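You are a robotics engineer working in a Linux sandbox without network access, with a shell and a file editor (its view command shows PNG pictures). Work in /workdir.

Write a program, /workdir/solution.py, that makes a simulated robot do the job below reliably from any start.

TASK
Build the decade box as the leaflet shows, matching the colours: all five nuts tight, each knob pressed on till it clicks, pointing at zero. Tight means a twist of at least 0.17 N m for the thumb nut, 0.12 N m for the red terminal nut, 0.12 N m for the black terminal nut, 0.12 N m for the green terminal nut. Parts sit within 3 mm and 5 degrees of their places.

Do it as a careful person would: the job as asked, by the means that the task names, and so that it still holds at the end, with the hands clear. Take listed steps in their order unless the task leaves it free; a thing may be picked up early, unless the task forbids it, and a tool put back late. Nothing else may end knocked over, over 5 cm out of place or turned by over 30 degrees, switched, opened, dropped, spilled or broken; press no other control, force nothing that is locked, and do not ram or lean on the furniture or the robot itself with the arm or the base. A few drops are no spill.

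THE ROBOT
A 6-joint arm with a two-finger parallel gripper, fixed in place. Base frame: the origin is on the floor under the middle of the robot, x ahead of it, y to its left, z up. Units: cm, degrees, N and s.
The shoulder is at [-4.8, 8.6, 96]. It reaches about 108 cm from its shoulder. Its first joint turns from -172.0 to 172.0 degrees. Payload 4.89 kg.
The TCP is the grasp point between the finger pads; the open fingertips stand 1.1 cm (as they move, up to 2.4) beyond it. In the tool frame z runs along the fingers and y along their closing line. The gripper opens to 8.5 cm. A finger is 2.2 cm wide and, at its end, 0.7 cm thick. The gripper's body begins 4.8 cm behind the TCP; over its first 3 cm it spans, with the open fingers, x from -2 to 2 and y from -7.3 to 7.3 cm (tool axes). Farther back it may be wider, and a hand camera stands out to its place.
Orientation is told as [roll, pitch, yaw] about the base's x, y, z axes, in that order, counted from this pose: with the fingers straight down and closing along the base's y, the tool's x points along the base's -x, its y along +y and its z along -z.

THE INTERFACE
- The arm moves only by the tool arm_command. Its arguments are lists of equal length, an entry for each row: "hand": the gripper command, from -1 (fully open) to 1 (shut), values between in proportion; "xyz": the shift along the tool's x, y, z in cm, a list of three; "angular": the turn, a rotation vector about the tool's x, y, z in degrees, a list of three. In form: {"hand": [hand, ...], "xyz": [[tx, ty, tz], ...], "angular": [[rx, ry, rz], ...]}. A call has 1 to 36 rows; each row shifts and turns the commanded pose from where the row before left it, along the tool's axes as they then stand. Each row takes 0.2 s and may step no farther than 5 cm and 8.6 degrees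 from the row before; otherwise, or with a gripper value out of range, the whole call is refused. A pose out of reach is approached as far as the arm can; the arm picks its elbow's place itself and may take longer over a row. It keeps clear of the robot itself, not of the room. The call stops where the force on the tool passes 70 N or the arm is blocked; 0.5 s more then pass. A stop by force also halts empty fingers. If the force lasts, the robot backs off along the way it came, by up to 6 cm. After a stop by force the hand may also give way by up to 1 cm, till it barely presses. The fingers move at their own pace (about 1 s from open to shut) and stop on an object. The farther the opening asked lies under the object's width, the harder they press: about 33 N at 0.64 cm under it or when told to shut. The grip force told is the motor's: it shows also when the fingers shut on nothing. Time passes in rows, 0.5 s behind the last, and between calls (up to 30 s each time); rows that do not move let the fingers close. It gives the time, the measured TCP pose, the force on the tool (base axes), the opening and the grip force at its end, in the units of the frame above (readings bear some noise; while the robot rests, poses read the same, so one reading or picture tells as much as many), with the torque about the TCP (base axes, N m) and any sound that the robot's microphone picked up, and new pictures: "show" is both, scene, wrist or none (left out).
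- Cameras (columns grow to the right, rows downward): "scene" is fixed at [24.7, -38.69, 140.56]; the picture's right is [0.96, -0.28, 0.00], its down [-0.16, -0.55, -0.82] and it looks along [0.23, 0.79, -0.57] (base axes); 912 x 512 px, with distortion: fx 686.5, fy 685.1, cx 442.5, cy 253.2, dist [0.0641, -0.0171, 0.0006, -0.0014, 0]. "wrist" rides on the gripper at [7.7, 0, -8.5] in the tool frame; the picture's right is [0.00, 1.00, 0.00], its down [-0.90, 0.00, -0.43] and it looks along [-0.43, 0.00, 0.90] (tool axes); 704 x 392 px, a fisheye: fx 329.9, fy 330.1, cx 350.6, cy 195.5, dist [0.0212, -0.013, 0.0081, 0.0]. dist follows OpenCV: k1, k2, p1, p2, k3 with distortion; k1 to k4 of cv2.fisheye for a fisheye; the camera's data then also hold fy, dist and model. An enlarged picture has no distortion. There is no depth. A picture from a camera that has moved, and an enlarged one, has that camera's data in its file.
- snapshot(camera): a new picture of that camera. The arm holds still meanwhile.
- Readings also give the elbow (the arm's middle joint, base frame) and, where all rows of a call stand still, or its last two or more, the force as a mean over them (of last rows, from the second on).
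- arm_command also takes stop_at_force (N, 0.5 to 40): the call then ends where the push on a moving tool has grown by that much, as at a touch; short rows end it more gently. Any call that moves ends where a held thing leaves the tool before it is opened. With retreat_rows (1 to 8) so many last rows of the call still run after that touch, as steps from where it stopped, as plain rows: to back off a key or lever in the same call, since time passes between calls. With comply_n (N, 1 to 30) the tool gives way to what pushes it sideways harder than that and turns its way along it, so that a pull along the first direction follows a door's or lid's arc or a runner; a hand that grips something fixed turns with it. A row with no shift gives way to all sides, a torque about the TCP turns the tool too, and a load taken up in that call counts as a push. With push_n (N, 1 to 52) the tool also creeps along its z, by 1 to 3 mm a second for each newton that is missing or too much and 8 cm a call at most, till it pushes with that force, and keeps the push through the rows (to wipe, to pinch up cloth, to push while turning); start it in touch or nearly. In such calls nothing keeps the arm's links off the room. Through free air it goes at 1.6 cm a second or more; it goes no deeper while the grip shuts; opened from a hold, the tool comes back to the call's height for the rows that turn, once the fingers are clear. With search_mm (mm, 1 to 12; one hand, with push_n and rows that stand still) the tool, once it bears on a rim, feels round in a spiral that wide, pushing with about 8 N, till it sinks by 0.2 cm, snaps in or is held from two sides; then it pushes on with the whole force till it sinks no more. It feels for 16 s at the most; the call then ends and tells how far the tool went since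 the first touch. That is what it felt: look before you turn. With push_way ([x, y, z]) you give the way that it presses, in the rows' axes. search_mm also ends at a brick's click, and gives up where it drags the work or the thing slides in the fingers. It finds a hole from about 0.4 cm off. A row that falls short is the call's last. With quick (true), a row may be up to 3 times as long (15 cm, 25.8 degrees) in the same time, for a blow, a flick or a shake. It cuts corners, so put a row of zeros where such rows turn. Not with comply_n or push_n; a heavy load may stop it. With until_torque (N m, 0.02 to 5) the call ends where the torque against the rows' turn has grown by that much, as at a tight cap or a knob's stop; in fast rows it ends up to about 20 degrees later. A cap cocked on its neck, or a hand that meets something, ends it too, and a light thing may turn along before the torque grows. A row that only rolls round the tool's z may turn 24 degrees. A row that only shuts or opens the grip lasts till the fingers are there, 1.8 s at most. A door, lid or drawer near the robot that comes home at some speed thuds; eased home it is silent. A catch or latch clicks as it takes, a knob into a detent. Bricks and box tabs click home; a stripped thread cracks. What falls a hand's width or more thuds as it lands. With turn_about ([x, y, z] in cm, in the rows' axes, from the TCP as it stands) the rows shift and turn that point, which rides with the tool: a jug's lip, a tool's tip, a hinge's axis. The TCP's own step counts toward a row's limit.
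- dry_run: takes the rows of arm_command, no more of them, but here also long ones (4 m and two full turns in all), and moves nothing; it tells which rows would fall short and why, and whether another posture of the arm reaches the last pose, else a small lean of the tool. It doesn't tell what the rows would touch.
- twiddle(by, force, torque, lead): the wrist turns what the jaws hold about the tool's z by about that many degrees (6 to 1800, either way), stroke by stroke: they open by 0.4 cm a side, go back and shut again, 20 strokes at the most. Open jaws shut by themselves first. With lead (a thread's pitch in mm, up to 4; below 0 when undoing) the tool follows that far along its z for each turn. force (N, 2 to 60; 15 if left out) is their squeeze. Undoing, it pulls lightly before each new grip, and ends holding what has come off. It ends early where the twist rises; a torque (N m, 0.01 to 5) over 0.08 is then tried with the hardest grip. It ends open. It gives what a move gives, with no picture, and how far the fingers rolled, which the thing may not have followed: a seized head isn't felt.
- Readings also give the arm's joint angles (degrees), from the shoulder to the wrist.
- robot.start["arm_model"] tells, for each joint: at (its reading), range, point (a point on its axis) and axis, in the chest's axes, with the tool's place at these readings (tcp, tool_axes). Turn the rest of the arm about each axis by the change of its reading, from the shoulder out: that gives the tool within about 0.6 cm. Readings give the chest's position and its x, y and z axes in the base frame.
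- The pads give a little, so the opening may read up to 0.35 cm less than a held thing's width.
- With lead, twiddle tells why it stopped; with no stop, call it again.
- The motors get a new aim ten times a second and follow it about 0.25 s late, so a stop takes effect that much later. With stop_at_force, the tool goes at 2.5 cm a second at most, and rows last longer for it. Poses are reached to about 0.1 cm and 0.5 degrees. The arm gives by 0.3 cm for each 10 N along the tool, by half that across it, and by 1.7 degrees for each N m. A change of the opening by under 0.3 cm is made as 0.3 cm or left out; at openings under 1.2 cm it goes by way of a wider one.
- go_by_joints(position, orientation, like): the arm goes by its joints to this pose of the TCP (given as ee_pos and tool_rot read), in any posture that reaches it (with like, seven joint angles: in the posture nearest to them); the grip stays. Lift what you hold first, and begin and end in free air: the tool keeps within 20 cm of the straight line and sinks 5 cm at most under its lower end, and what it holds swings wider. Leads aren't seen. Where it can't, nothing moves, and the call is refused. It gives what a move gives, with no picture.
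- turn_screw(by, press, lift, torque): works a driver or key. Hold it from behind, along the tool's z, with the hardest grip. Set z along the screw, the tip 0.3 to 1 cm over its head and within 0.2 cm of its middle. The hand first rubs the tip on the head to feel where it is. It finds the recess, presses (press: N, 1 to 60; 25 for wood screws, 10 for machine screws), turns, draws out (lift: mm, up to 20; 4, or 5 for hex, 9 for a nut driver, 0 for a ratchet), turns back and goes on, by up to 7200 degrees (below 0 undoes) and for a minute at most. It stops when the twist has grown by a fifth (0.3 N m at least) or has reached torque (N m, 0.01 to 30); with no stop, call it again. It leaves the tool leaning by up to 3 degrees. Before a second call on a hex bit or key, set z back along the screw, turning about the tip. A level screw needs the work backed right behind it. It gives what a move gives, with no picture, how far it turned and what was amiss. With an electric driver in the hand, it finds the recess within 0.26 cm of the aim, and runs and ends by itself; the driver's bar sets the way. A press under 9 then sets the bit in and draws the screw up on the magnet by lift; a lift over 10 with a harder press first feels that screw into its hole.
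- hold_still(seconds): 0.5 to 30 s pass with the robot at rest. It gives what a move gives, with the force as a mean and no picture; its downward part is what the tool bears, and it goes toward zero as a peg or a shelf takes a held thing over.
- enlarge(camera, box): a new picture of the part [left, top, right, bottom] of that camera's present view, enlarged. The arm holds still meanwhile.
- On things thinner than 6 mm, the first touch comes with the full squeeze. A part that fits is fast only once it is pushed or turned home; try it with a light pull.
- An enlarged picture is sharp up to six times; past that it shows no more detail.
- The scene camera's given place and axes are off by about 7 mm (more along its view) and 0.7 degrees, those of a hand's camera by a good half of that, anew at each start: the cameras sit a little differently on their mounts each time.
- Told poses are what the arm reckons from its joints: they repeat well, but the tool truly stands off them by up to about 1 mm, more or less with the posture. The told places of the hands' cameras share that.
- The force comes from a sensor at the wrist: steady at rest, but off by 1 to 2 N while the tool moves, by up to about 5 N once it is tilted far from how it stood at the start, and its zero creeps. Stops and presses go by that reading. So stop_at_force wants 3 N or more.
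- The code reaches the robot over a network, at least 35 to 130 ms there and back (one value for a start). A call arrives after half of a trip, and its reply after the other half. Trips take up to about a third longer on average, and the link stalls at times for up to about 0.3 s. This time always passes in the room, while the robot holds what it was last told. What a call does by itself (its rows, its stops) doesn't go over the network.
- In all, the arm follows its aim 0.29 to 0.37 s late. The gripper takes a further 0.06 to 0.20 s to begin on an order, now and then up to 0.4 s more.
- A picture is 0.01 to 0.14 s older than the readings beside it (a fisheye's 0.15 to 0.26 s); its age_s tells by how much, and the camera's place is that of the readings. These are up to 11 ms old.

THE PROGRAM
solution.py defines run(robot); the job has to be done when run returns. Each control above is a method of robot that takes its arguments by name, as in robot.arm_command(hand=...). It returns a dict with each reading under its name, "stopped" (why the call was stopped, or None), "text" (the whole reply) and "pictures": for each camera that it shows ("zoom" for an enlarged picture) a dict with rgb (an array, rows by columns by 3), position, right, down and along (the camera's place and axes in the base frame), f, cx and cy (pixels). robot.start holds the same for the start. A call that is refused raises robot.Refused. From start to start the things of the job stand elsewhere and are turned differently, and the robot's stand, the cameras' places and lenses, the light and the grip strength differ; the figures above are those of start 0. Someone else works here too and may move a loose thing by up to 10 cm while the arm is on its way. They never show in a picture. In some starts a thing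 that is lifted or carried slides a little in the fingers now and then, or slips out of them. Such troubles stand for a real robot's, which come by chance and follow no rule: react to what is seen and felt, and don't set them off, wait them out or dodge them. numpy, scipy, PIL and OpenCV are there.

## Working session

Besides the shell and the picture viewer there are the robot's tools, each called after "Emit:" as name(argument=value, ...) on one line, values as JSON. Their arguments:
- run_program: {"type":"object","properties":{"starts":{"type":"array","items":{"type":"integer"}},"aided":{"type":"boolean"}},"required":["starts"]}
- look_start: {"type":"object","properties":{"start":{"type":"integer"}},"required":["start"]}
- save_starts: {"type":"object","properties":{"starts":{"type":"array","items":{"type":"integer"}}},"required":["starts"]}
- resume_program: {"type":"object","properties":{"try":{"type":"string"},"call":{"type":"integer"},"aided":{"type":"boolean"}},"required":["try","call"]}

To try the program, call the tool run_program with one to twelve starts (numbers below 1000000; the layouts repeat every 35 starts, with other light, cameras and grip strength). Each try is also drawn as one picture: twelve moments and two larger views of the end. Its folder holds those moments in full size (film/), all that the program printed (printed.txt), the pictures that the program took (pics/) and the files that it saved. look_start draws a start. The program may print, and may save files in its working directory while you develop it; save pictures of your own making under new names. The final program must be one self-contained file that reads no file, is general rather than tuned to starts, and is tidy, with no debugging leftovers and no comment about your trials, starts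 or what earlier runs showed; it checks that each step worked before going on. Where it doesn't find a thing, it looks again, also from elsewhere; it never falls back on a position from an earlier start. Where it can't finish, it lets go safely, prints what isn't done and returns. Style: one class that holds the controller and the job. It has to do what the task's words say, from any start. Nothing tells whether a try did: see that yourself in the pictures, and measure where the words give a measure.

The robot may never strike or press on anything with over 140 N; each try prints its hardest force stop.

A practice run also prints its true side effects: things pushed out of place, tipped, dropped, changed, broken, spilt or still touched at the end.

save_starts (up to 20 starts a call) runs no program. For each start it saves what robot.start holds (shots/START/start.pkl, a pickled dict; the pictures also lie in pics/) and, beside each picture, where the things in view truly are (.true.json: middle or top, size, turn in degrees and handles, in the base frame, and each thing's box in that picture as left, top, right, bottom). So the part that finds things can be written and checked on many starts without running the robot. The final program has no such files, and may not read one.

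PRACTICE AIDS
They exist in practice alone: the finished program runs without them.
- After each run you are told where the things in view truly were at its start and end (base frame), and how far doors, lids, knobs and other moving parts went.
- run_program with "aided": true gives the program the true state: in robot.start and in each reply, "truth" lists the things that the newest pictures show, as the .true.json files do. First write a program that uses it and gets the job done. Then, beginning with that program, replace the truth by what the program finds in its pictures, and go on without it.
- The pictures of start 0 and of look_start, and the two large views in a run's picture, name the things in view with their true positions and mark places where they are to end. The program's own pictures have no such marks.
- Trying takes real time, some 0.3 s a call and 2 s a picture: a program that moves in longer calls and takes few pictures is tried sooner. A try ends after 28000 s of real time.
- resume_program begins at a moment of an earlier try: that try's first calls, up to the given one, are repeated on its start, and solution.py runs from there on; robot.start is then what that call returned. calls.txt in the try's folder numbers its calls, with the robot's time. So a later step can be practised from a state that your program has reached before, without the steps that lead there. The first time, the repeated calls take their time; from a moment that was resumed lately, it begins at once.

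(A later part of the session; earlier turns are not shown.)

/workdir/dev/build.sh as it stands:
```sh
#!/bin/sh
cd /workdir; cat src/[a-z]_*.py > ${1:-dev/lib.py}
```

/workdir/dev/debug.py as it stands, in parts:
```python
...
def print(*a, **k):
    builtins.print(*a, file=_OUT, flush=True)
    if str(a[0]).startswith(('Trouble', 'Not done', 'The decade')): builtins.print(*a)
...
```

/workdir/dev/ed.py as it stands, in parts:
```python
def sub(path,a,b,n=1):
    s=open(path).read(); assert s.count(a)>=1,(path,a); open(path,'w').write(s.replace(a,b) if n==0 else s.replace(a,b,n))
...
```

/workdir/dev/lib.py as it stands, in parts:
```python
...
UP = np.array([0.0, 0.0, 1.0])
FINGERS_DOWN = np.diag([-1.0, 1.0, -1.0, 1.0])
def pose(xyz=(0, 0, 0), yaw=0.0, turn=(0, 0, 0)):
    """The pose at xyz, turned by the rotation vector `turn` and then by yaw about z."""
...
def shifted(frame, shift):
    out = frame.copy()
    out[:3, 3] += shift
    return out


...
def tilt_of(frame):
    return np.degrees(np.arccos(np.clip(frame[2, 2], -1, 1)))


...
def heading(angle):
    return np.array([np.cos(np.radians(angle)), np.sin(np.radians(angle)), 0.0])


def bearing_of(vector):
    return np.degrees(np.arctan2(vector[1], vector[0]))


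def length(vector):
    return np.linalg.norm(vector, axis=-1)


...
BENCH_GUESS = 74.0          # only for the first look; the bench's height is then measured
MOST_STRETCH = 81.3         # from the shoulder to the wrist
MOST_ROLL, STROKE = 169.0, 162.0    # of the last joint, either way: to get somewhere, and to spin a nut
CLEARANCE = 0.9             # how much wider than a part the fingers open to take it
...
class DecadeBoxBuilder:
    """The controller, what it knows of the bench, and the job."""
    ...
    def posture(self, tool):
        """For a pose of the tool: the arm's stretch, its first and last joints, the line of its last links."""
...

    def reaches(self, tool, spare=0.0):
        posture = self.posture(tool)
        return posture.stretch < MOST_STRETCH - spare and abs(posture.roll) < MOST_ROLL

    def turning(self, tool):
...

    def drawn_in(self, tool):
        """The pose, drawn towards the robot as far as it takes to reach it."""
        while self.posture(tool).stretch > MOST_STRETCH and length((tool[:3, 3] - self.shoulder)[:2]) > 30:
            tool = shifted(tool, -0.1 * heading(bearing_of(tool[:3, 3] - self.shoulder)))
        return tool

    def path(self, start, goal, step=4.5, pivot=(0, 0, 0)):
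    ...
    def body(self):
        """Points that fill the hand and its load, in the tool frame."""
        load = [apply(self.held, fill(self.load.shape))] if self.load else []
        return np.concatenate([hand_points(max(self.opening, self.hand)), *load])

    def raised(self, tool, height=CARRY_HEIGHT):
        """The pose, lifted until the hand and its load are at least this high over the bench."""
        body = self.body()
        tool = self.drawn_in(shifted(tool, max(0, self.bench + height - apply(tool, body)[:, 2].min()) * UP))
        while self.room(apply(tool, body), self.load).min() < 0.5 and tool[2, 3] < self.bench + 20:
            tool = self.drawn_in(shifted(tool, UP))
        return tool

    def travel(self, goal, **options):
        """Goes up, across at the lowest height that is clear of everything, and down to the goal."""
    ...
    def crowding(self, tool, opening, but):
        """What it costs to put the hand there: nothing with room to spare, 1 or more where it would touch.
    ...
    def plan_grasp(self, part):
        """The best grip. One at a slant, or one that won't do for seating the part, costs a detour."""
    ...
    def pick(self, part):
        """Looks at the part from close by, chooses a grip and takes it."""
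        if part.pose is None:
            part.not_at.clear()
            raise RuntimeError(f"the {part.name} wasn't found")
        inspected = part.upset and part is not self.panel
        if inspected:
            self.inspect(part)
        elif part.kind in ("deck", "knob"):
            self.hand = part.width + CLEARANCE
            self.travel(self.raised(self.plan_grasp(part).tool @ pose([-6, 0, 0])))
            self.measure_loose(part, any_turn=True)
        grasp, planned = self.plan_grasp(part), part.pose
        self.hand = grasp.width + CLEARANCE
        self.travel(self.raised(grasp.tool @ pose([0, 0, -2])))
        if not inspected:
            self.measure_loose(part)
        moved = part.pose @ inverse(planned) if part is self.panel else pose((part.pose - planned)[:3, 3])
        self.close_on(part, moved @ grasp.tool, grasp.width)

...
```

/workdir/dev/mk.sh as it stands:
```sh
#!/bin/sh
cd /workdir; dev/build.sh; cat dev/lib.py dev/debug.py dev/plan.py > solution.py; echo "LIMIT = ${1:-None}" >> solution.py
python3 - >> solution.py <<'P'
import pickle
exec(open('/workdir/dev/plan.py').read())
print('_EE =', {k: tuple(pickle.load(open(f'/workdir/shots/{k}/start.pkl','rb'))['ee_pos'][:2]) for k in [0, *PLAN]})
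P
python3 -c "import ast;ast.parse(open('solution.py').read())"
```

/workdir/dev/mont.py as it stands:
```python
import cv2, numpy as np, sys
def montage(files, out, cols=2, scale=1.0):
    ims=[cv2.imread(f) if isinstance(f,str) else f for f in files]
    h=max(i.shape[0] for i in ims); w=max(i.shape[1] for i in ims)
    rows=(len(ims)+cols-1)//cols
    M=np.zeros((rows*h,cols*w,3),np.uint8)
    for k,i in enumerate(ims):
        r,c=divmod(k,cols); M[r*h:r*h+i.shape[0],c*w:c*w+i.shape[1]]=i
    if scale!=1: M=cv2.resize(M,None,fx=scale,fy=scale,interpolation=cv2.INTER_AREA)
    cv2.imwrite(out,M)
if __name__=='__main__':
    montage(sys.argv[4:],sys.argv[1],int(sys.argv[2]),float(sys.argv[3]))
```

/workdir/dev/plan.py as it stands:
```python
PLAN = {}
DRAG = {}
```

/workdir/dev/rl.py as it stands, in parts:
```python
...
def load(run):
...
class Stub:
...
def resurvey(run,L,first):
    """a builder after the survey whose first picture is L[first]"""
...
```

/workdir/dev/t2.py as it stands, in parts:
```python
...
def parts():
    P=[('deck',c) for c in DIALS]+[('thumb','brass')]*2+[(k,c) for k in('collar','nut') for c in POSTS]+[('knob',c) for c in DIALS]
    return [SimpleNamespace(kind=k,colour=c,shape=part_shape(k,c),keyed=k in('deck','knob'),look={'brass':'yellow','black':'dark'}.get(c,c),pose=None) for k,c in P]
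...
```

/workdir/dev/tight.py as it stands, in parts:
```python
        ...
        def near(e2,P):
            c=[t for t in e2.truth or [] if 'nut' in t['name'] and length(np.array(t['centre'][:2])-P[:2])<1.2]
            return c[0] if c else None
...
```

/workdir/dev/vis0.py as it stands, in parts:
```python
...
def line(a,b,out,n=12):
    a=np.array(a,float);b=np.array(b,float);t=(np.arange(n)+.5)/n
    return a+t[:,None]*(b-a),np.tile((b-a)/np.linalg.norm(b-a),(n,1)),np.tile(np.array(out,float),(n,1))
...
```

```bash
cd /workdir; dev/mk.sh; cat > dev/_a.py <<'P'
from rl import *
import re,collections
rows=[]
for k in (31,25,0):
    chest,sh,out=pickle.load(open(f'/workdir/runs/030_start{k}/probe.pkl','rb'))
    b=DecadeBoxBuilder(Stub(k)); print(k,chest,sh,b.shoulder)
    cnt=collections.Counter()
    for tool,text in out:
        p=b.posture(tool); p2=b.posture(shifted(tool,6*UP)); ok=text.startswith('every row')
        why=re.findall(r'row \d+: ([a-z\' ]+)',text)
        cnt[ok,tuple(why)]+=1
        wr=p.links[0]-b.shoulder
        rows.append((k,ok,min(p.stretch,p2.stretch),length(wr[:2]),length((tool[:3,3]-b.shoulder)[:2]),tool[2,3],tilt_of(tool@FINGERS_DOWN),p.pan,text))
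    print(cnt)
A=np.array([r[:8] for r in rows],float)
for lo in range(0,36,2):
    m=(A[:,2]>=lo)&(A[:,2]<lo+2); print(lo,m.sum(),'fail',(A[m,1]==0).sum())
bad=[r for r in rows if not r[1] and r[2]>17]
for r in sorted(bad,key=lambda r:-r[2])[:25]: print(np.round(r[:8],1),r[8][:150].replace('\n',' '))
P
cd dev; OMP_NUM_THREADS=1 python3 _a.py
```

```text
31 [-0.0, -0.0, 95.99] [ 6.    0.   95.99] [ 6.    0.   95.99]
Counter({(True, ()): 336, (False, ("the arm would meet the robot's body",)): 114})
25 [-0.0, -0.01, 96.01] [ 6.   -0.01 96.01] [ 6.   -0.01 96.01]
Counter({(True, ()): 290, (False, ("the arm would meet the robot's body",)): 160})
0 [-0.0, 0.0, 96.01] [ 6.    0.   96.01] [ 6.    0.   96.01]
Counter({(True, ()): 272, (False, ("the arm would meet the robot's body",)): 178})
0 11 fail 11
2 18 fail 18
4 31 fail 31
6 40 fail 40
8 56 fail 56
10 62 fail 62
12 69 fail 69
14 61 fail 36
16 57 fail 12
18 80 fail 5
20 65 fail 2
22 81 fail 9
24 69 fail 2
26 88 fail 2
28 125 fail 8
30 106 fail 9
32 172 fail 46
34 159 fail 34
[  0.    0.   36.   29.3  29.3 104.    0.   62. ] would fall short: row 1, 2 (row 1: the arm would meet the robot's body; short by 13.1 cm and 12.0 degrees; no clear posture reaches the last pose from
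[ 25.    0.   36.   29.3  29.3 104.    0.   46.8] would fall short: row 1, 2 (row 1: the arm would meet the robot's body; short by 11.2 cm and 11.0 degrees; no clear posture reaches the last pose from
[  0.    0.   35.9  29.   30.6 104.   20.   26.3] would fall short: row 1, 2 (row 1: the arm would meet the robot's body; short by 10.0 cm and 21.0 degrees; another posture of the arm reaches the last
[ 25.    0.   35.9  29.1  29.1 104.    0.   38.1] would fall short: row 1, 2 (row 1: the arm would meet the robot's body; short by 9.7 cm and 10.0 degrees; no clear posture reaches the last pose from 
[ 25.    0.   35.9  29.4  23.9 104.   20.   55.8] would fall short: row 1, 2 (row 1: the arm would meet the robot's body; short by 14.5 cm and 23.0 degrees; no clear posture reaches the last pose from
[ 25.    0.   35.8  29.   29.  104.    0.   30.3] would fall short: row 1, 2 (row 1: the arm would meet the robot's body; short by 8.2 cm and 27.0 degrees; no clear posture reaches the last pose from 
[  0.    0.   35.8  28.9  28.9 104.    0.   50.2] would fall short: row 1, 2 (row 1: the arm would meet the robot's body; short by 11.6 cm and 39.0 degrees; no clear posture reaches the last pose from
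[  0.    0.   35.7  28.7  28.7 104.    0.   45.2] would fall short: row 1, 2 (row 1: the arm would meet the robot's body; short by 11.2 cm and 10.0 degrees; no clear posture reaches the last pose from
[  0.    0.   35.6  28.5  28.5 104.    0.   28.7] would fall short: row 1, 2 (row 1: the arm would meet the robot's body; short by 10.9 cm and 45.0 degrees; another posture of the arm reaches the last
[  0.    0.   35.3  27.9  27.9 104.    0.   59.4] would fall short: row 1, 2 (row 1: the arm would meet the robot's body; short by 14.1 cm and 6.0 degrees; no clear posture reaches the last pose from 
[ 25.    0.   35.2  27.6  27.6 104.    0.   40.8] would fall short: row 1, 2 (row 1: the arm would meet the robot's body; short by 11.8 cm and 26.0 degrees; no clear posture reaches the last pose from
[  0.    0.   35.1  27.5  27.5 104.    0.   36.2] would fall short: row 1, 2 (row 1: the arm would meet the robot's body; short by 11.9 cm and 28.0 degrees; no clear posture reaches the last pose from
[  0.    0.   35.1  27.4  27.4 104.    0.   58.3] would fall short: row 1, 2 (row 1: the arm would meet the robot's body; short by 14.6 cm and 31.0 degrees; no clear posture reaches the last pose from
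[  0.    0.   35.   27.3  27.3 104.    0.   49.5] would fall short: row 1, 2 (row 1: the arm would meet the robot's body; short by 13.3 cm and 45.0 degrees; no clear posture reaches the last pose from
[  0.    0.   35.   27.2  27.2 104.    0.   36.3] would fall short: row 1, 2 (row 1: the arm would meet the robot's body; short by 12.3 cm and 33.0 degrees; no clear posture reaches the last pose from
[ 25.    0.   34.8  26.8  26.8 104.    0.   53. ] would fall short: row 1, 2 (row 1: the arm would meet the robot's body; short by 15.4 cm and 18.0 degrees; no clear posture reaches the last pose from
[ 25.    0.   34.8  26.7  26.7 104.    0.   50.2] would fall short: row 1, 2 (row 1: the arm would meet the robot's body; short by 14.8 cm and 28.0 degrees; no clear posture reaches the last pose from
[  0.    0.   34.8  26.7  26.7 104.    0.   46.7] would fall short: row 1, 2 (row 1: the arm would meet the robot's body; short by 13.5 cm and 51.0 degrees; no clear posture reaches the last pose from
[ 25.    0.   34.7  26.6  26.6 104.    0.   27.2] would fall short: row 1, 2 (row 1: the arm would meet the robot's body; short by 10.5 cm and 29.0 degrees; another posture of the arm reaches the last
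[ 25.    0.   34.6  26.5  26.5 104.    0.   46. ] would fall short: row 1, 2 (row 1: the arm would meet the robot's body; short by 14.1 cm and 36.0 degrees; no clear posture reaches the last pose from
[ 25.    0.   34.6  26.4  26.4 104.    0.   50.8] would fall short: row 1, 2 (row 1: the arm would meet the robot's body; short by 15.3 cm and 31.0 degrees; no clear posture reaches the last pose from
[  0.    0.   34.6  26.3  26.3 104.    0.   39.7] would fall short: row 1, 2 (row 1: the arm would meet the robot's body; short by 13.3 cm and 1.0 degrees; no clear posture reaches the last pose from 
[ 25.    0.   34.5  26.1  26.1 104.    0.   30.4] would fall short: row 1, 2 (row 1: the arm would meet the robot's body; short by 11.7 cm and 29.0 degrees; no clear posture reaches the last pose from
[  0.    0.   34.5  26.   26.  104.    0.   26.9] would fall short: row 1, 2 (row 1: the arm would meet the robot's body; short by 13.4 cm and 12.0 degrees; another posture of the arm reaches the last
[ 25.    0.   34.4  25.9  25.9 104.    0.   49.5] would fall short: row 1, 2 (row 1: the arm would meet the robot's body; short by 15.7 cm and 38.0 degrees; no clear posture reaches the last pose from
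```

```bash
cd /workdir/dev; cat >> _a.py <<'P'
im=np.full((800,1500,3),255,np.uint8)
for k in (31,25,0):
    chest,sh,out=pickle.load(open(f'/workdir/runs/030_start{k}/probe.pkl','rb'))
    b=DecadeBoxBuilder(Stub(k))
    for tool,text in out:
        ok=text.startswith('every row'); r1='row 1' in text.split('(')[0]; r2='2' in text.split('(')[0]
        for T,bad in ((shifted(tool,6*UP),r1),(tool,r2)):
            if r1 and T is tool: continue
            p=b.posture(T); wr=p.links[0]-b.shoulder
            c=(0,0,255) if bad else (0,160,0)
            cv2.circle(im,(int(length(wr[:2])*14),int(600-wr[2]*14)),3,c,-1)
            cv2.circle(im,(750+int(length((T[:3,3]-b.shoulder)[:2])*12),int(780-p.stretch*18)),3,c,-1)
for r in range(0,60,10):
    cv2.line(im,(r*14,0),(r*14,800),(200,200,200)); cv2.putText(im,str(r),(r*14,790),0,.5,(0,0,0)); cv2.line(im,(750+r*12,0),(750+r*12,800),(200,200,200)); cv2.putText(im,str(r),(750+r*12,790),0,.5,(0,0,0))
for z in range(-10,50,10):
    cv2.line(im,(0,600-z*14),(740,600-z*14),(200,200,200)); cv2.putText(im,str(z),(0,600-z*14),0,.5,(0,0,0)); cv2.line(im,(750,780-z*18),(1500,780-z*18),(200,200,200)); cv2.putText(im,str(z),(750,780-z*18),0,.5,(0,0,0))
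cv2.imwrite('/workdir/dev/near.png',im)
P
OMP_NUM_THREADS=1 python3 _a.py >/dev/null
```

```text
(no output)
```

View /workdir/dev/near.png

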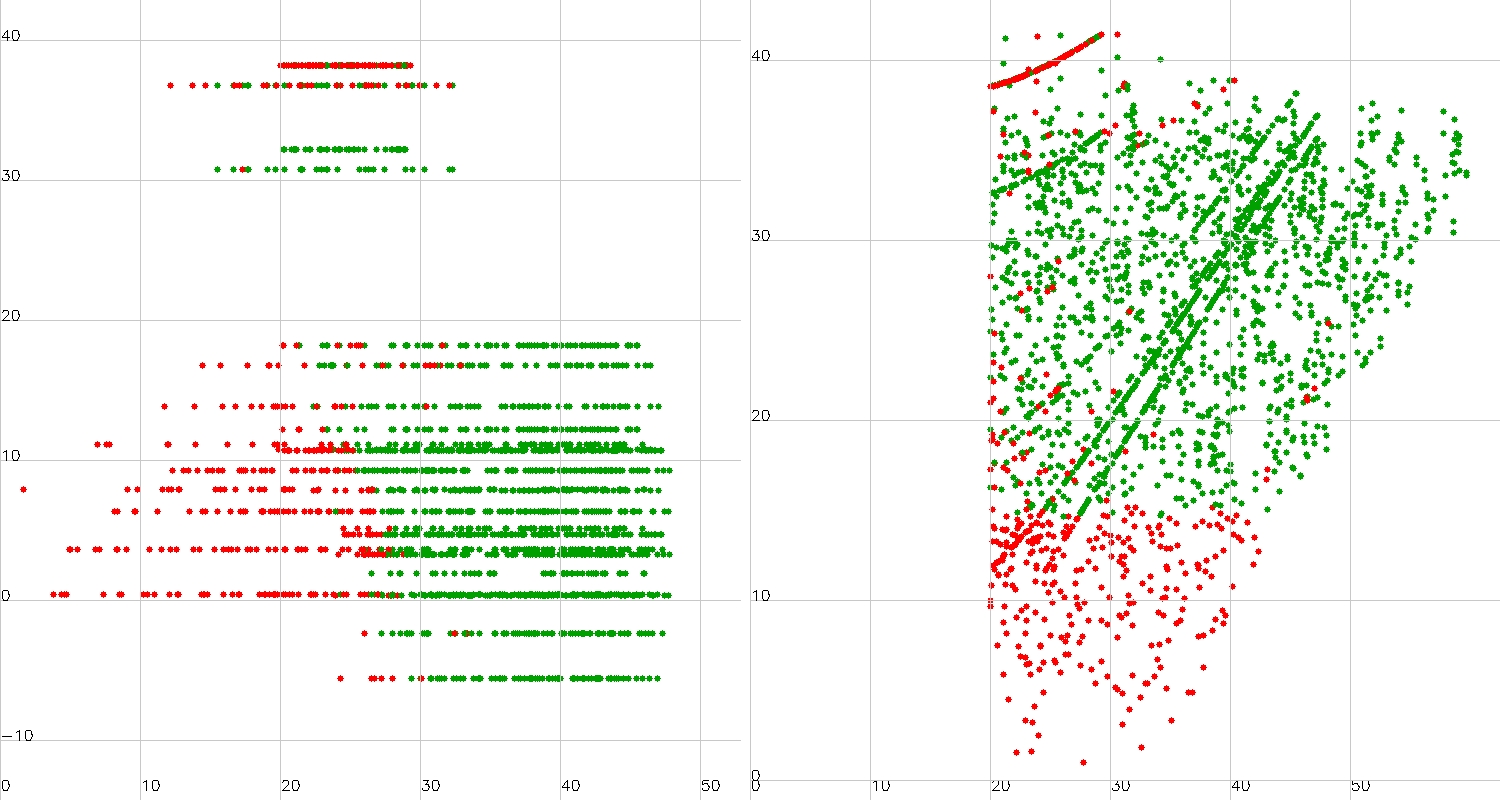

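```bash
cd /workdir/dev; cat > _a.py <<'P'
from rl import *
import re,collections
def joints(b,T):
    p=b.posture(T); f=p.links[2]-b.shoulder; d=length(f)
    el=np.degrees(np.arccos(np.clip((d*d-42.5**2-39.2**2)/(2*42.5*39.2),-1,1)))
    fr=f@heading(p.pan); up=np.degrees(np.arctan2(f[2],fr))+np.degrees(np.arccos(np.clip((42.5**2+d*d-39.2**2)/(2*42.5*d),-1,1)))
    fore=up-el   # elevation of the forearm
    link=p.links[1]-p.links[0]; le=np.degrees(np.arctan2(-link[2],-link@heading(p.pan)))
    return dict(st=d,sh=90-up,el=el,w1=le-fore,w2=np.degrees(np.arccos(T[:3,2]@heading(p.pan+90))),roll=p.roll)
R=[]
for k in (31,25,0):
    chest,sh,out=pickle.load(open(f'/workdir/runs/030_start{k}/probe.pkl','rb'))
    b=DecadeBoxBuilder(Stub(k))
    for tool,text in out:
        r1='row 1' in text.split('(')[0]; r2='2' in text.split('(')[0]
        for T,bad in ((shifted(tool,6*UP),r1),(tool,r2)):
            if r1 and T is tool: continue
            j=joints(b,T); r=length((T[:3,3]-b.shoulder)[:2])
            if j['st']>16 and T[2,3]<100:
                R.append((bad,r,T[2,3],tilt_of(T@FINGERS_DOWN),*j.values()))
                if bad: print(k,'r %.0f z %.0f lean %.0f'%(r,T[2,3],tilt_of(T@FINGERS_DOWN)),{a:int(v) for a,v in j.items()},text.split('short by')[1][:90].replace('\n',' '))
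R=np.array(R,float); ok=R[R[:,0]==0]; print('ok ranges',ok.min(0),ok.max(0))
P
OMP_NUM_THREADS=1 python3 _a.py
```

```text
31 r 22 z 90 lean 20 {'st': 17, 'sh': -81, 'el': 155, 'w1': -19, 'w2': 70, 'roll': -6}  4.5 cm and 9.0 degrees; no clear posture reaches the last pose from here; it does with th
31 r 25 z 90 lean 45 {'st': 17, 'sh': -104, 'el': 156, 'w1': -48, 'w2': 45, 'roll': -21}  10.7 cm and 33.0 degrees; no clear posture reaches the last pose from here)
31 r 25 z 90 lean 55 {'st': 22, 'sh': -19, 'el': 148, 'w1': -11, 'w2': 64, 'roll': 30}  2.3 cm and 7.0 degrees; no clear posture reaches the last pose from here; it does with th
31 r 46 z 76 lean 55 {'st': 21, 'sh': 62, 'el': 150, 'w1': 173, 'w2': 64, 'roll': -10}  3.2 cm and 0.0 degrees; no clear posture reaches the last pose from here; it does with th
31 r 21 z 82 lean 35 {'st': 17, 'sh': -19, 'el': 156, 'w1': 14, 'w2': 75, 'roll': -41}  3.4 cm and 5.0 degrees; no clear posture reaches the last pose from here; it does with th
31 r 31 z 76 lean 55 {'st': 18, 'sh': 54, 'el': 154, 'w1': 143, 'w2': 141, 'roll': 18}  1.0 cm and 0.0 degrees; no clear posture reaches the last pose from here; it does with th
31 r 20 z 90 lean 35 {'st': 23, 'sh': -32, 'el': 147, 'w1': -7, 'w2': 77, 'roll': -35}  1.3 cm and 2.0 degrees; no clear posture reaches the last pose from here; it does with th
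31 r 20 z 84 lean 45 {'st': 20, 'sh': -11, 'el': 150, 'w1': 5, 'w2': 78, 'roll': -2}  4.4 cm and 0.0 degrees; no clear posture reaches the last pose from here; it does with th
31 r 22 z 90 lean 55 {'st': 18, 'sh': -34, 'el': 153, 'w1': -23, 'w2': 69, 'roll': -139}  6.8 cm and 14.0 degrees; no clear posture reaches the last pose from here; it does with t
25 r 23 z 90 lean 45 {'st': 18, 'sh': -52, 'el': 154, 'w1': -28, 'w2': 67, 'roll': -22}  4.9 cm and 10.0 degrees; no clear posture reaches the last pose from here; it does with t
25 r 25 z 90 lean 20 {'st': 27, 'sh': -21, 'el': 141, 'w1': 9, 'w2': 85, 'roll': -144}  2.6 cm and 9.0 degrees; another posture of the arm reaches the last pose)
25 r 23 z 90 lean 20 {'st': 19, 'sh': -32, 'el': 153, 'w1': 35, 'w2': 109, 'roll': 18}  8.1 cm and 12.0 degrees; no clear posture reaches the last pose from here; it does with t
25 r 23 z 82 lean 45 {'st': 18, 'sh': -11, 'el': 154, 'w1': 12, 'w2': 69, 'roll': -51}  1.2 cm and 1.0 degrees; another posture of the arm reaches the last pose)
25 r 20 z 90 lean 0 {'st': 18, 'sh': -51, 'el': 153, 'w1': 12, 'w2': 90, 'roll': -98}  15.8 cm and 32.0 degrees; no clear posture reaches the last pose from here; it does with 
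25 r 23 z 90 lean 20 {'st': 27, 'sh': -20, 'el': 141, 'w1': 14, 'w2': 100, 'roll': 61}  5.3 cm and 9.0 degrees; another posture of the arm reaches the last pose)
25 r 28 z 90 lean 45 {'st': 18, 'sh': -95, 'el': 154, 'w1': -60, 'w2': 54, 'roll': 154}  8.5 cm and 25.0 degrees; no clear posture reaches the last pose from here; it does with t
25 r 28 z 90 lean 20 {'st': 20, 'sh': -23, 'el': 151, 'w1': 47, 'w2': 107, 'roll': 72}  8.7 cm and 21.0 degrees; another posture of the arm reaches the last pose)
25 r 28 z 90 lean 45 {'st': 17, 'sh': -99, 'el': 155, 'w1': -55, 'w2': 49, 'roll': 141}  8.3 cm and 33.0 degrees; no clear posture reaches the last pose from here; it does with t
25 r 25 z 90 lean 20 {'st': 27, 'sh': -21, 'el': 141, 'w1': 10, 'w2': 85, 'roll': 24}  1.6 cm and 2.0 degrees; another posture of the arm reaches the last pose)
25 r 23 z 90 lean 20 {'st': 27, 'sh': -21, 'el': 141, 'w1': 10, 'w2': 96, 'roll': -106}  5.3 cm and 15.0 degrees; another posture of the arm reaches the last pose)
25 r 24 z 90 lean 55 {'st': 17, 'sh': -86, 'el': 156, 'w1': -75, 'w2': 87, 'roll': -64}  7.4 cm and 18.0 degrees; no clear posture reaches the last pose from here)
25 r 20 z 90 lean 55 {'st': 27, 'sh': -8, 'el': 140, 'w1': -12, 'w2': 79, 'roll': 44}  1.7 cm and 6.0 degrees; another posture of the arm reaches the last pose)
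25 r 20 z 84 lean 20 {'st': 17, 'sh': -31, 'el': 156, 'w1': 15, 'w2': 83, 'roll': -36}  6.0 cm and 0.0 degrees; no clear posture reaches the last pose from here; it does with th
25 r 47 z 76 lean 55 {'st': 21, 'sh': 61, 'el': 149, 'w1': 170, 'w2': 61, 'roll': 49}  0.6 cm and 0.0 degrees; no clear posture reaches the last pose from here; it does with th
25 r 20 z 90 lean 0 {'st': 18, 'sh': -51, 'el': 153, 'w1': 12, 'w2': 90, 'roll': 27}  0.9 cm and 2.0 degrees; no clear posture reaches the last pose from here; it does with th
25 r 20 z 90 lean 35 {'st': 21, 'sh': -89, 'el': 150, 'w1': -63, 'w2': 81, 'roll': -142}  7.8 cm and 8.0 degrees; no clear posture reaches the last pose from here)
25 r 20 z 90 lean 55 {'st': 17, 'sh': -87, 'el': 155, 'w1': -76, 'w2': 97, 'roll': -48}  9.5 cm and 25.0 degrees; no clear posture reaches the last pose from here)
25 r 20 z 76 lean 45 {'st': 22, 'sh': 16, 'el': 148, 'w1': 44, 'w2': 124, 'roll': -79}  3.1 cm and 0.0 degrees; no clear posture reaches the last pose from here; it does with th
25 r 20 z 90 lean 35 {'st': 24, 'sh': -18, 'el': 144, 'w1': 16, 'w2': 119, 'roll': 100}  2.0 cm and 6.0 degrees; another posture of the arm reaches the last pose)
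0 r 20 z 90 lean 45 {'st': 19, 'sh': -45, 'el': 153, 'w1': -24, 'w2': 73, 'roll': -9}  5.6 cm and 16.0 degrees; no clear posture reaches the last pose from here; it does with t
0 r 27 z 90 lean 20 {'st': 16, 'sh': -50, 'el': 156, 'w1': 20, 'w2': 70, 'roll': -87}  11.0 cm and 14.0 degrees; another posture of the arm reaches the last pose)
0 r 46 z 76 lean 55 {'st': 21, 'sh': 61, 'el': 150, 'w1': 170, 'w2': 59, 'roll': -34}  4.0 cm and 0.0 degrees; no clear posture reaches the last pose from here; it does with th
0 r 43 z 82 lean 55 {'st': 16, 'sh': 50, 'el': 156, 'w1': 172, 'w2': 85, 'roll': 33}  0.9 cm and 2.0 degrees; no clear posture reaches the last pose from here; it does with th
0 r 23 z 90 lean 35 {'st': 22, 'sh': -34, 'el': 148, 'w1': -6, 'w2': 72, 'roll': -50}  2.2 cm and 3.0 degrees; no clear posture reaches the last pose from here; it does with th
0 r 23 z 82 lean 45 {'st': 16, 'sh': -15, 'el': 157, 'w1': 10, 'w2': 69, 'roll': 16}  0.6 cm and 1.0 degrees; no clear posture reaches the last pose from here; it does with th
0 r 48 z 76 lean 55 {'st': 25, 'sh': 58, 'el': 144, 'w1': 167, 'w2': 93, 'roll': -52}  2.2 cm and 0.0 degrees; no clear posture reaches the last pose from here; it does with th
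0 r 21 z 82 lean 35 {'st': 18, 'sh': -16, 'el': 153, 'w1': 14, 'w2': 78, 'roll': -95}  0.6 cm and 1.0 degrees; another posture of the arm reaches the last pose)
0 r 21 z 76 lean 20 {'st': 17, 'sh': 0, 'el': 155, 'w1': 46, 'w2': 92, 'roll': -114}  3.1 cm and 0.0 degrees; no clear posture reaches the last pose from here; it does with th
0 r 20 z 82 lean 20 {'st': 16, 'sh': -27, 'el': 157, 'w1': 21, 'w2': 83, 'roll': 7}  2.4 cm and 5.0 degrees; no clear posture reaches the last pose from here; it does with th
0 r 25 z 90 lean 35 {'st': 20, 'sh': -39, 'el': 151, 'w1': -4, 'w2': 66, 'roll': 30}  2.1 cm and 8.0 degrees; no clear posture reaches the last pose from here; it does with th
0 r 23 z 90 lean 20 {'st': 26, 'sh': -22, 'el': 143, 'w1': 16, 'w2': 103, 'roll': -40}  7.4 cm and 10.0 degrees; another posture of the arm reaches the last pose)
0 r 32 z 90 lean 0 {'st': 26, 'sh': -19, 'el': 143, 'w1': 34, 'w2': 90, 'roll': 82}  2.7 cm and 9.0 degrees; another posture of the arm reaches the last pose)
0 r 24 z 90 lean 0 {'st': 20, 'sh': -37, 'el': 150, 'w1': 23, 'w2': 90, 'roll': -5}  10.1 cm and 11.0 degrees; another posture of the arm reaches the last pose)
0 r 28 z 90 lean 0 {'st': 23, 'sh': -26, 'el': 147, 'w1': 30, 'w2': 90, 'roll': -104}  8.3 cm and 25.0 degrees; no clear posture reaches the last pose from here; it does with t
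0 r 26 z 90 lean 20 {'st': 28, 'sh': -17, 'el': 138, 'w1': 11, 'w2': 89, 'roll': -35}  1.0 cm and 1.0 degrees; another posture of the arm reaches the last pose)
0 r 43 z 76 lean 45 {'st': 17, 'sh': 53, 'el': 156, 'w1': 160, 'w2': 68, 'roll': 83}  2.6 cm and 0.0 degrees; no clear posture reaches the last pose from here; it does with th
0 r 21 z 90 lean 55 {'st': 20, 'sh': -89, 'el': 151, 'w1': -77, 'w2': 61, 'roll': -39}  12.9 cm and 47.0 degrees; no clear posture reaches the last pose from here)
0 r 27 z 90 lean 35 {'st': 17, 'sh': -50, 'el': 155, 'w1': -3, 'w2': 59, 'roll': -49}  12.4 cm and 13.0 degrees; no clear posture reaches the last pose from here; it does with 
0 r 26 z 90 lean 0 {'st': 21, 'sh': -33, 'el': 149, 'w1': 26, 'w2': 90, 'roll': 68}  7.3 cm and 26.0 degrees; another posture of the arm reaches the last pose)
0 r 34 z 90 lean 20 {'st': 19, 'sh': -26, 'el': 153, 'w1': 47, 'w2': 73, 'roll': -64}  3.1 cm and 5.0 degrees; another posture of the arm reaches the last pose)
0 r 26 z 90 lean 55 {'st': 17, 'sh': -87, 'el': 156, 'w1': -74, 'w2': 73, 'roll': 109}  16.3 cm and 66.0 degrees; no clear posture reaches the last pose from here; it does with 
0 r 23 z 82 lean 45 {'st': 17, 'sh': -11, 'el': 155, 'w1': 11, 'w2': 70, 'roll': -15}  2.2 cm and 4.0 degrees; another posture of the arm reaches the last pose)
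0 r 21 z 76 lean 45 {'st': 22, 'sh': 12, 'el': 147, 'w1': 25, 'w2': 82, 'roll': 42}  2.9 cm and 0.0 degrees; no clear posture reaches the last pose from here; it does with th
0 r 21 z 90 lean 0 {'st': 19, 'sh': -47, 'el': 153, 'w1': 15, 'w2': 90, 'roll': 8}  13.1 cm and 23.0 degrees; no clear posture reaches the last pose from here; it does with 
0 r 26 z 90 lean 0 {'st': 21, 'sh': -32, 'el': 149, 'w1': 26, 'w2': 90, 'roll': -34}  11.5 cm and 8.0 degrees; no clear posture reaches the last pose from here; it does with t
0 r 25 z 90 lean 0 {'st': 21, 'sh': -34, 'el': 150, 'w1': 25, 'w2': 90, 'roll': 78}  11.8 cm and 32.0 degrees; no clear posture reaches the last pose from here; it does with 
0 r 30 z 90 lean 20 {'st': 21, 'sh': -20, 'el': 149, 'w1': 50, 'w2': 107, 'roll': 77}  5.3 cm and 16.0 degrees; another posture of the arm reaches the last pose)
0 r 25 z 90 lean 0 {'st': 21, 'sh': -33, 'el': 149, 'w1': 25, 'w2': 90, 'roll': -42}  11.3 cm and 10.0 degrees; no clear posture reaches the last pose from here; it does with 
ok ranges [   0.      20.008   76.5      0.      16.02   -51.299  123.635  -12.816   35.006 -159.374] [  0.     59.686  90.     55.     38.695  58.149 157.857 167.354 144.996 122.749]
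```

```bash
cd /workdir/dev; python3 - <<'P'
s=open('_a.py').read()
s=s[:s.index('R=[]')]+'''
R=[]
for k in (31,25,0):
    chest,sh,out=pickle.load(open(f'/workdir/runs/030_start{k}/probe.pkl','rb'))
    b=DecadeBoxBuilder(Stub(k))
    for tool,text in out:
        r1='row 1' in text.split('(')[0]; r2='2' in text.split('(')[0]
        T=shifted(tool,6*UP); j=joints(b,T); p=b.posture(T)
        if j['st']>16: R.append((r1,j['sh'],p.pan,k))
R=np.array(R,float)
print('rows: shoulder lean; columns: pan; fails/all')
for lo in range(-60,20,5):
    print('%4d'%lo,*['%4d:%2d/%-2d'%(pa,((R[:,1]>=lo)&(R[:,1]<lo+5)&(R[:,2]>=pa)&(R[:,2]<pa+15)&(R[:,0]>0)).sum(),((R[:,1]>=lo)&(R[:,1]<lo+5)&(R[:,2]>=pa)&(R[:,2]<pa+15)).sum()) for pa in range(-75,75,15)])
for r in (26,28,30,32,34,36,38,40,42,44): print(r,[(z,int(joints(b,pose([6+r,0,z])@FINGERS_DOWN)['sh']),int(joints(b,pose([6+r,0,z])@FINGERS_DOWN)['st'])) for z in (76.5,84.6,92,104)])
import glob
m=[]
for f in sorted(glob.glob('/workdir/runs/02[79]_start*/calls.pkl')):
    J=np.array([c[4]['joint angles'] for c in pickle.load(open(f,'rb')) if 'joint angles' in c[4]]); i=J[:,1].argmin()
    print(f.split('/')[3],'least shoulder',J[i,:2],'most elbow',J[:,3].max())
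'''
open('_a.py','w').write(s)
P
OMP_NUM_THREADS=1 python3 _a.py
```

```text
rows: shoulder lean; columns: pan; fails/all
 -60  -75: 0/1   -60: 0/1   -45: 0/2   -30: 0/0   -15: 1/1     0: 1/1    15: 1/1    30: 0/0    45: 0/0    60: 0/0 
 -55  -75: 0/0   -60: 0/2   -45: 0/0   -30: 1/3   -15: 0/1     0: 3/3    15: 3/3    30: 1/1    45: 1/1    60: 0/0 
 -50  -75: 0/1   -60: 0/3   -45: 1/5   -30: 0/3   -15: 0/3     0: 6/12   15: 7/8    30: 7/7    45: 7/7    60: 0/0 
 -45  -75: 0/1   -60: 0/5   -45: 0/5   -30: 0/4   -15: 0/3     0: 1/6    15: 3/6    30:12/12   45: 5/5    60: 0/0 
 -40  -75: 0/0   -60: 0/0   -45: 0/1   -30: 0/5   -15: 1/5     0: 0/6    15: 5/8    30:12/12   45:10/10   60: 0/0 
 -35  -75: 0/0   -60: 0/1   -45: 0/3   -30: 1/6   -15: 0/1     0: 0/3    15: 3/8    30: 5/5    45: 8/8    60: 2/2 
 -30  -75: 0/3   -60: 0/0   -45: 0/1   -30: 0/2   -15: 0/1     0: 1/2    15: 0/2    30: 2/2    45: 1/1    60: 1/1 
 -25  -75: 0/0   -60: 0/2   -45: 0/1   -30: 0/1   -15: 0/4     0: 0/3    15: 0/3    30: 2/2    45: 2/2    60: 3/3 
 -20  -75: 0/0   -60: 1/6   -45: 0/7   -30: 0/1   -15: 0/1     0: 1/3    15: 1/8    30: 1/8    45: 2/4    60: 0/0 
 -15  -75: 0/1   -60: 0/3   -45: 0/6   -30: 0/3   -15: 0/2     0: 2/6    15: 0/6    30: 0/17   45: 0/11   60: 0/6 
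 -10  -75: 0/0   -60: 0/5   -45: 0/5   -30: 0/6   -15: 1/12    0: 0/8    15: 0/10   30: 0/11   45: 0/12   60: 0/5 
  -5  -75: 0/1   -60: 0/7   -45: 0/7   -30: 0/6   -15: 0/10    0: 0/9    15: 0/12   30: 0/15   45: 0/17   60: 0/12
   0  -75: 0/1   -60: 0/3   -45: 0/11  -30: 0/11  -15: 0/16    0: 0/11   15: 0/13   30: 0/21   45: 0/23   60: 0/12
   5  -75: 0/1   -60: 0/3   -45: 0/7   -30: 0/13  -15: 0/9     0: 0/15   15: 0/16   30: 0/20   45: 0/13   60: 0/14
  10  -75: 0/1   -60: 0/5   -45: 0/9   -30: 0/9   -15: 0/15    0: 0/15   15: 0/12   30: 0/10   45: 0/15   60: 0/16
  15  -75: 0/0   -60: 0/1   -45: 0/1   -30: 0/2   -15: 0/8     0: 0/12   15: 0/9    30: 0/12   45: 0/12   60: 0/12
26 [(76.5, 2, 13), (84.6, -23, 17), (92, -34, 23), (104, -39, 34)]
28 [(76.5, 4, 15), (84.6, -18, 19), (92, -29, 24), (104, -35, 35)]
30 [(76.5, 7, 17), (84.6, -13, 21), (92, -24, 26), (104, -31, 36)]
32 [(76.5, 9, 19), (84.6, -9, 22), (92, -20, 27), (104, -27, 37)]
34 [(76.5, 11, 21), (84.6, -6, 24), (92, -16, 29), (104, -24, 38)]
36 [(76.5, 13, 23), (84.6, -3, 26), (92, -12, 30), (104, -20, 39)]
38 [(76.5, 14, 25), (84.6, 0, 28), (92, -9, 32), (104, -17, 41)]
40 [(76.5, 16, 28), (84.6, 2, 30), (92, -6, 34), (104, -14, 42)]
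42 [(76.5, 18, 30), (84.6, 5, 32), (92, -3, 35), (104, -11, 43)]
44 [(76.5, 20, 32), (84.6, 7, 34), (92, 0, 37), (104, -8, 45)]
027_start20 least shoulder [ 20.7 -10.1] most elbow 121.4
027_start21 least shoulder [ 0.7 -6.4] most elbow 141.1
027_start22 least shoulder [  5.1 -11.7] most elbow 132.3
027_start23 least shoulder [16.2 -6.9] most elbow 133.0
027_start24 least shoulder [ -7.8 -15.4] most elbow 130.9
027_start25 least shoulder [72.3 16. ] most elbow 86.8
027_start26 least shoulder [-2.2 -8.6] most elbow 132.9
027_start27 least shoulder [ -0.6 -20.5] most elbow 149.8
027_start28 least shoulder [  8.9 -21.5] most elbow 133.2
027_start29 least shoulder [ 2.3 -6.8] most elbow 137.5
027_start30 least shoulder [19.3 -5.4] most elbow 122.1
027_start31 least shoulder [-60.8  -8. ] most elbow 140.5
029_start1401 least shoulder [  1.6 -15.4] most elbow 132.0
029_start1402 least shoulder [-1.6 -7.7] most elbow 131.1
029_start1406 least shoulder [18.4 -2.6] most elbow 130.6
029_start1408 least shoulder [  9.4 -19.5] most elbow 142.6
029_start1409 least shoulder [ 3.  -5.9] most elbow 125.8
029_start1413 least shoulder [ 14.1 -14.3] most elbow 155.0
029_start1415 least shoulder [11.5 -3.2] most elbow 138.7
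029_start1418 least shoulder [12.8 -7.2] most elbow 129.0
029_start1425 least shoulder [-26.4 -31.2] most elbow 153.1
029_start1429 least shoulder [-8.7 -0.3] most elbow 137.6
029_start1431 least shoulder [-43.4 -18.6] most elbow 159.0
029_start1460 least shoulder [-26.7 -31.5] most elbow 153.0
```

```bash
cd /workdir/dev; python3 - <<'P'
s=open('_a.py').read()
s=s[:s.index('R=[]')]+'''
R=[]
for k in (31,25,0):
    chest,sh,out=pickle.load(open(f'/workdir/runs/030_start{k}/probe.pkl','rb'))
    b=DecadeBoxBuilder(Stub(k))
    for tool,text in out:
        r1='row 1' in text.split('(')[0]
        T=shifted(tool,6*UP); j=joints(b,T); p=b.posture(T)
        if j['st']>16+tilt_of(T@FINGERS_DOWN)/5 and length((T[:3,3]-b.shoulder)[:2])>25:
            f=p.links[2]-b.shoulder
            R.append((r1,j['sh'],p.pan,f@heading(p.pan),f[2],length((p.links[0]-b.shoulder)[:2])))
R=np.array(R,float)
im=np.full((700,1400,3),255,np.uint8)
for bad,sh,pan,fr,fz,wr in R:
    c=(0,0,255) if bad else (0,160,0)
    cv2.circle(im,(int(350+pan*4),int(300-sh*5)),3,c,-1)
    cv2.circle(im,(int(900+fr*10),int(600-fz*12)),3,c,-1)
for a in range(-60,61,20):
    cv2.line(im,(350+a*4,0),(350+a*4,700),(200,200,200)); cv2.putText(im,str(a),(350+a*4,690),0,.5,(0,0,0)); cv2.line(im,(0,300-a*5),(700,300-a*5),(200,200,200)); cv2.putText(im,str(a),(0,300-a*5),0,.5,(0,0,0))
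for a in range(0,50,10):
    cv2.line(im,(900+a*10,0),(900+a*10,700),(200,200,200)); cv2.putText(im,str(a),(900+a*10,690),0,.5,(0,0,0)); cv2.line(im,(720,600-a*12),(1400,600-a*12),(200,200,200)); cv2.putText(im,str(a),(720,600-a*12),0,.5,(0,0,0))
cv2.imwrite('near2.png',im)
'''
open('_a.py','w').write(s)
P
OMP_NUM_THREADS=1 python3 _a.py
```

```text
(no output)
```

View /workdir/dev/near2.png

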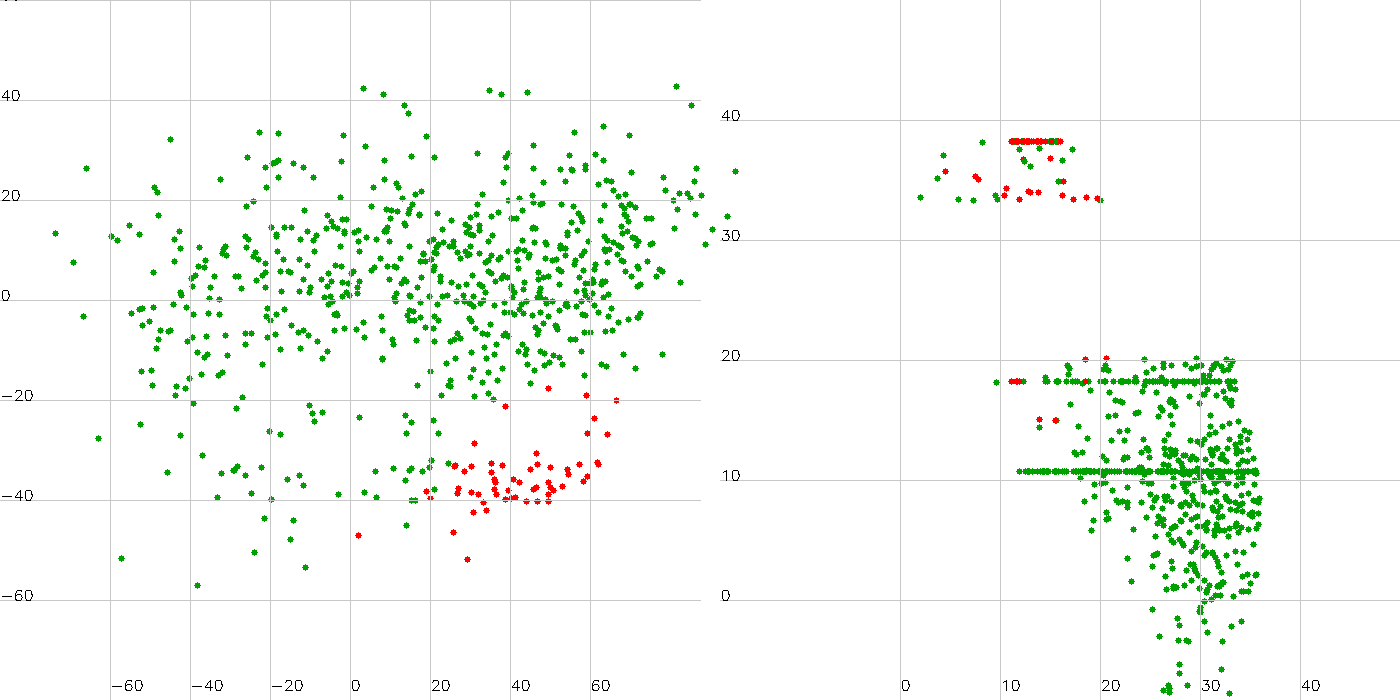

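```bash
cd /workdir/dev; cat ed.py; cat > _e.py <<'P'
from ed import *
sub(E,'''MOST_STRETCH = 81.3         # from the shoulder to the wrist
''','''UPPER_ARM, FOREARM = 42.5, 39.2
LEAST_STRETCH, MOST_STRETCH = 16.0, 81.3    # from the shoulder to the wrist
''')
sub(E,'''    def reaches(self, tool, spare=0.0):
        posture = self.posture(tool)
        return posture.stretch < MOST_STRETCH - spare and abs(posture.roll) < MOST_ROLL
''','''    def cramped(self, tool):
        """Whether the pose is so near that the wrist, or the elbow swung back, would meet the robot's body."""
        posture = self.posture(tool)
        stretch, height = posture.stretch, posture.links[2, 2] - self.shoulder[2]
        if stretch < LEAST_STRETCH + tilt_of(tool @ FINGERS_DOWN) / 5:
            return True
        bend = np.arccos(min(1, (UPPER_ARM ** 2 + stretch ** 2 - FOREARM ** 2) / (2 * UPPER_ARM * stretch)))
        return np.degrees(np.arcsin(height / stretch) + bend) > np.interp(posture.pan, [10, 35], [130, 105])

    def reaches(self, tool, spare=0.0):
        posture = self.posture(tool)
        return posture.stretch < MOST_STRETCH - spare and abs(posture.roll) < MOST_ROLL and not self.cramped(tool)
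''')
sub(E,'''    def drawn_in(self, tool):
        """The pose, drawn towards the robot as far as it takes to reach it."""
        while self.posture(tool).stretch > MOST_STRETCH and length((tool[:3, 3] - self.shoulder)[:2]) > 30:
            tool = shifted(tool, -0.1 * heading(bearing_of(tool[:3, 3] - self.shoulder)))
        return tool
''','''    def within_reach(self, tool):
        """The pose, moved away from the robot or towards it as far as it takes to reach it."""
        outward = 0.1 * heading(bearing_of(tool[:3, 3] - self.shoulder))
        while self.cramped(tool):
            tool = shifted(tool, outward)
        while self.posture(tool).stretch > MOST_STRETCH and length((tool[:3, 3] - self.shoulder)[:2]) > 30:
            tool = shifted(tool, -outward)
        return tool
''')
s=open(E).read().replace('drawn_in','within_reach'); open(E,'w').write(s)
sub(E,'''        self.hand = grasp.width + CLEARANCE
        self.travel(self.raised(grasp.tool @ pose([0, 0, -2])))
''','''        self.hand = grasp.width + CLEARANCE
        part.blocked.append(grasp.tool)
        self.travel(self.raised(grasp.tool @ pose([0, 0, -2])))
        part.blocked.pop()
''')
P
python3 _e.py; cd ..; dev/build.sh; python3 dev/lint.py; grep -n "blocked" src/*.py; cd dev; cat > _a.py <<'P'
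from rl import *
import collections
c=collections.Counter()
for k in (31,25,0):
    chest,sh,out=pickle.load(open(f'/workdir/runs/030_start{k}/probe.pkl','rb'))
    b=DecadeBoxBuilder(Stub(k))
    for tool,text in out:
        r1='row 1' in text.split('(')[0]; r2='2' in text.split('(')[0]
        for T,bad in ((shifted(tool,6*UP),r1),(tool,r2)):
            if r1 and T is tool: continue
            c[bad,bool(b.cramped(T))]+=1
            if bad and not b.cramped(T): print(k,T[:3,3],tilt_of(T@FINGERS_DOWN),b.posture(T).stretch,length((T[:3,3]-b.shoulder)[:2]))
print('(refused, cramped)',c)
run='029_start1431'; L=load(run); tags=[e.tag for e in L]
i=max(i for i,t in enumerate(tags) if t=='survey' and tags[i-1]!='survey'); b=resurvey(run,L,i)
j=max(j for j,t in enumerate(tags) if t=='inspect'); p=b.parts[2]; 
st=next(e for e in L[tags.index('inspect'):] if e.tag=='survey').st; p.pose=st.parts[2][1]; print(p.pose, tilt_of(p.pose))
g=b.plan_grasp(p); print(g.tool[:3,3],tilt_of(g.tool@FINGERS_DOWN),g.detours,b.posture(g.tool).stretch,b.crowding(g.tool,g.width+.9,p))
P
OMP_NUM_THREADS=1 python3 _a.py
```

```text
def sub(path,a,b,n=1):
    s=open(path).read(); assert s.count(a)>=1,(path,a); open(path,'w').write(s.replace(a,b) if n==0 else s.replace(a,b,n))
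def between(path,a,b,new):
    s=open(path).read(); i=s.index(a); j=s.index(b,i); open(path,'w').write(s[:i]+new+s[j:])
A,B,C,D,E=('/workdir/src/%s.py'%n for n in('a_geometry','b_models','c_pictures','d_finding','e_builder'))
DBG='/workdir/dev/debug.py'
unused fn run
1643 lines
src/b_models.py:107:        blocked=[],             # grips that the hand couldn't get to
src/e_builder.py:467:                cost += 1.5 * sum(close(failed, grasp.tool, 2, 25) for failed in part.blocked)
src/e_builder.py:476:            part.blocked.append(part.pose)
src/e_builder.py:494:        part.blocked.append(grasp.tool)
src/e_builder.py:496:        part.blocked.pop()
src/e_builder.py:506:        part.blocked.append(tool)
src/e_builder.py:517:        part.blocked.pop()
src/e_builder.py:769:        part.blocked.clear()
src/e_builder.py:770:        if nearest and distance(nearest) < 4.5 and not nearest.blocked:
src/e_builder.py:799:            if len(part.blocked) > 1 and part.pose is not None and part is not self.panel:
31 [25.844 -4.242 90.   ] 35.0 23.210232014850046 20.29240507601466
25 [17.678 16.227 90.   ] 54.999999999999986 27.988932721102724 20.000977125369378
(refused, cramped) Counter({(False, False): 1379, (False, True): 485, (True, True): 450, (True, False): 2})
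[[  0.031  -0.392  -0.92   48.007]
 [ -0.007  -0.92    0.392 -13.147]
 [ -1.     -0.005  -0.031  75.574]
 [  0.      0.      0.      1.   ]] 91.77006922890742
[ 44.739 -11.765  77.083] 1.7968834394651616 1.5 27.85623310890674 0.4772203803130011
```

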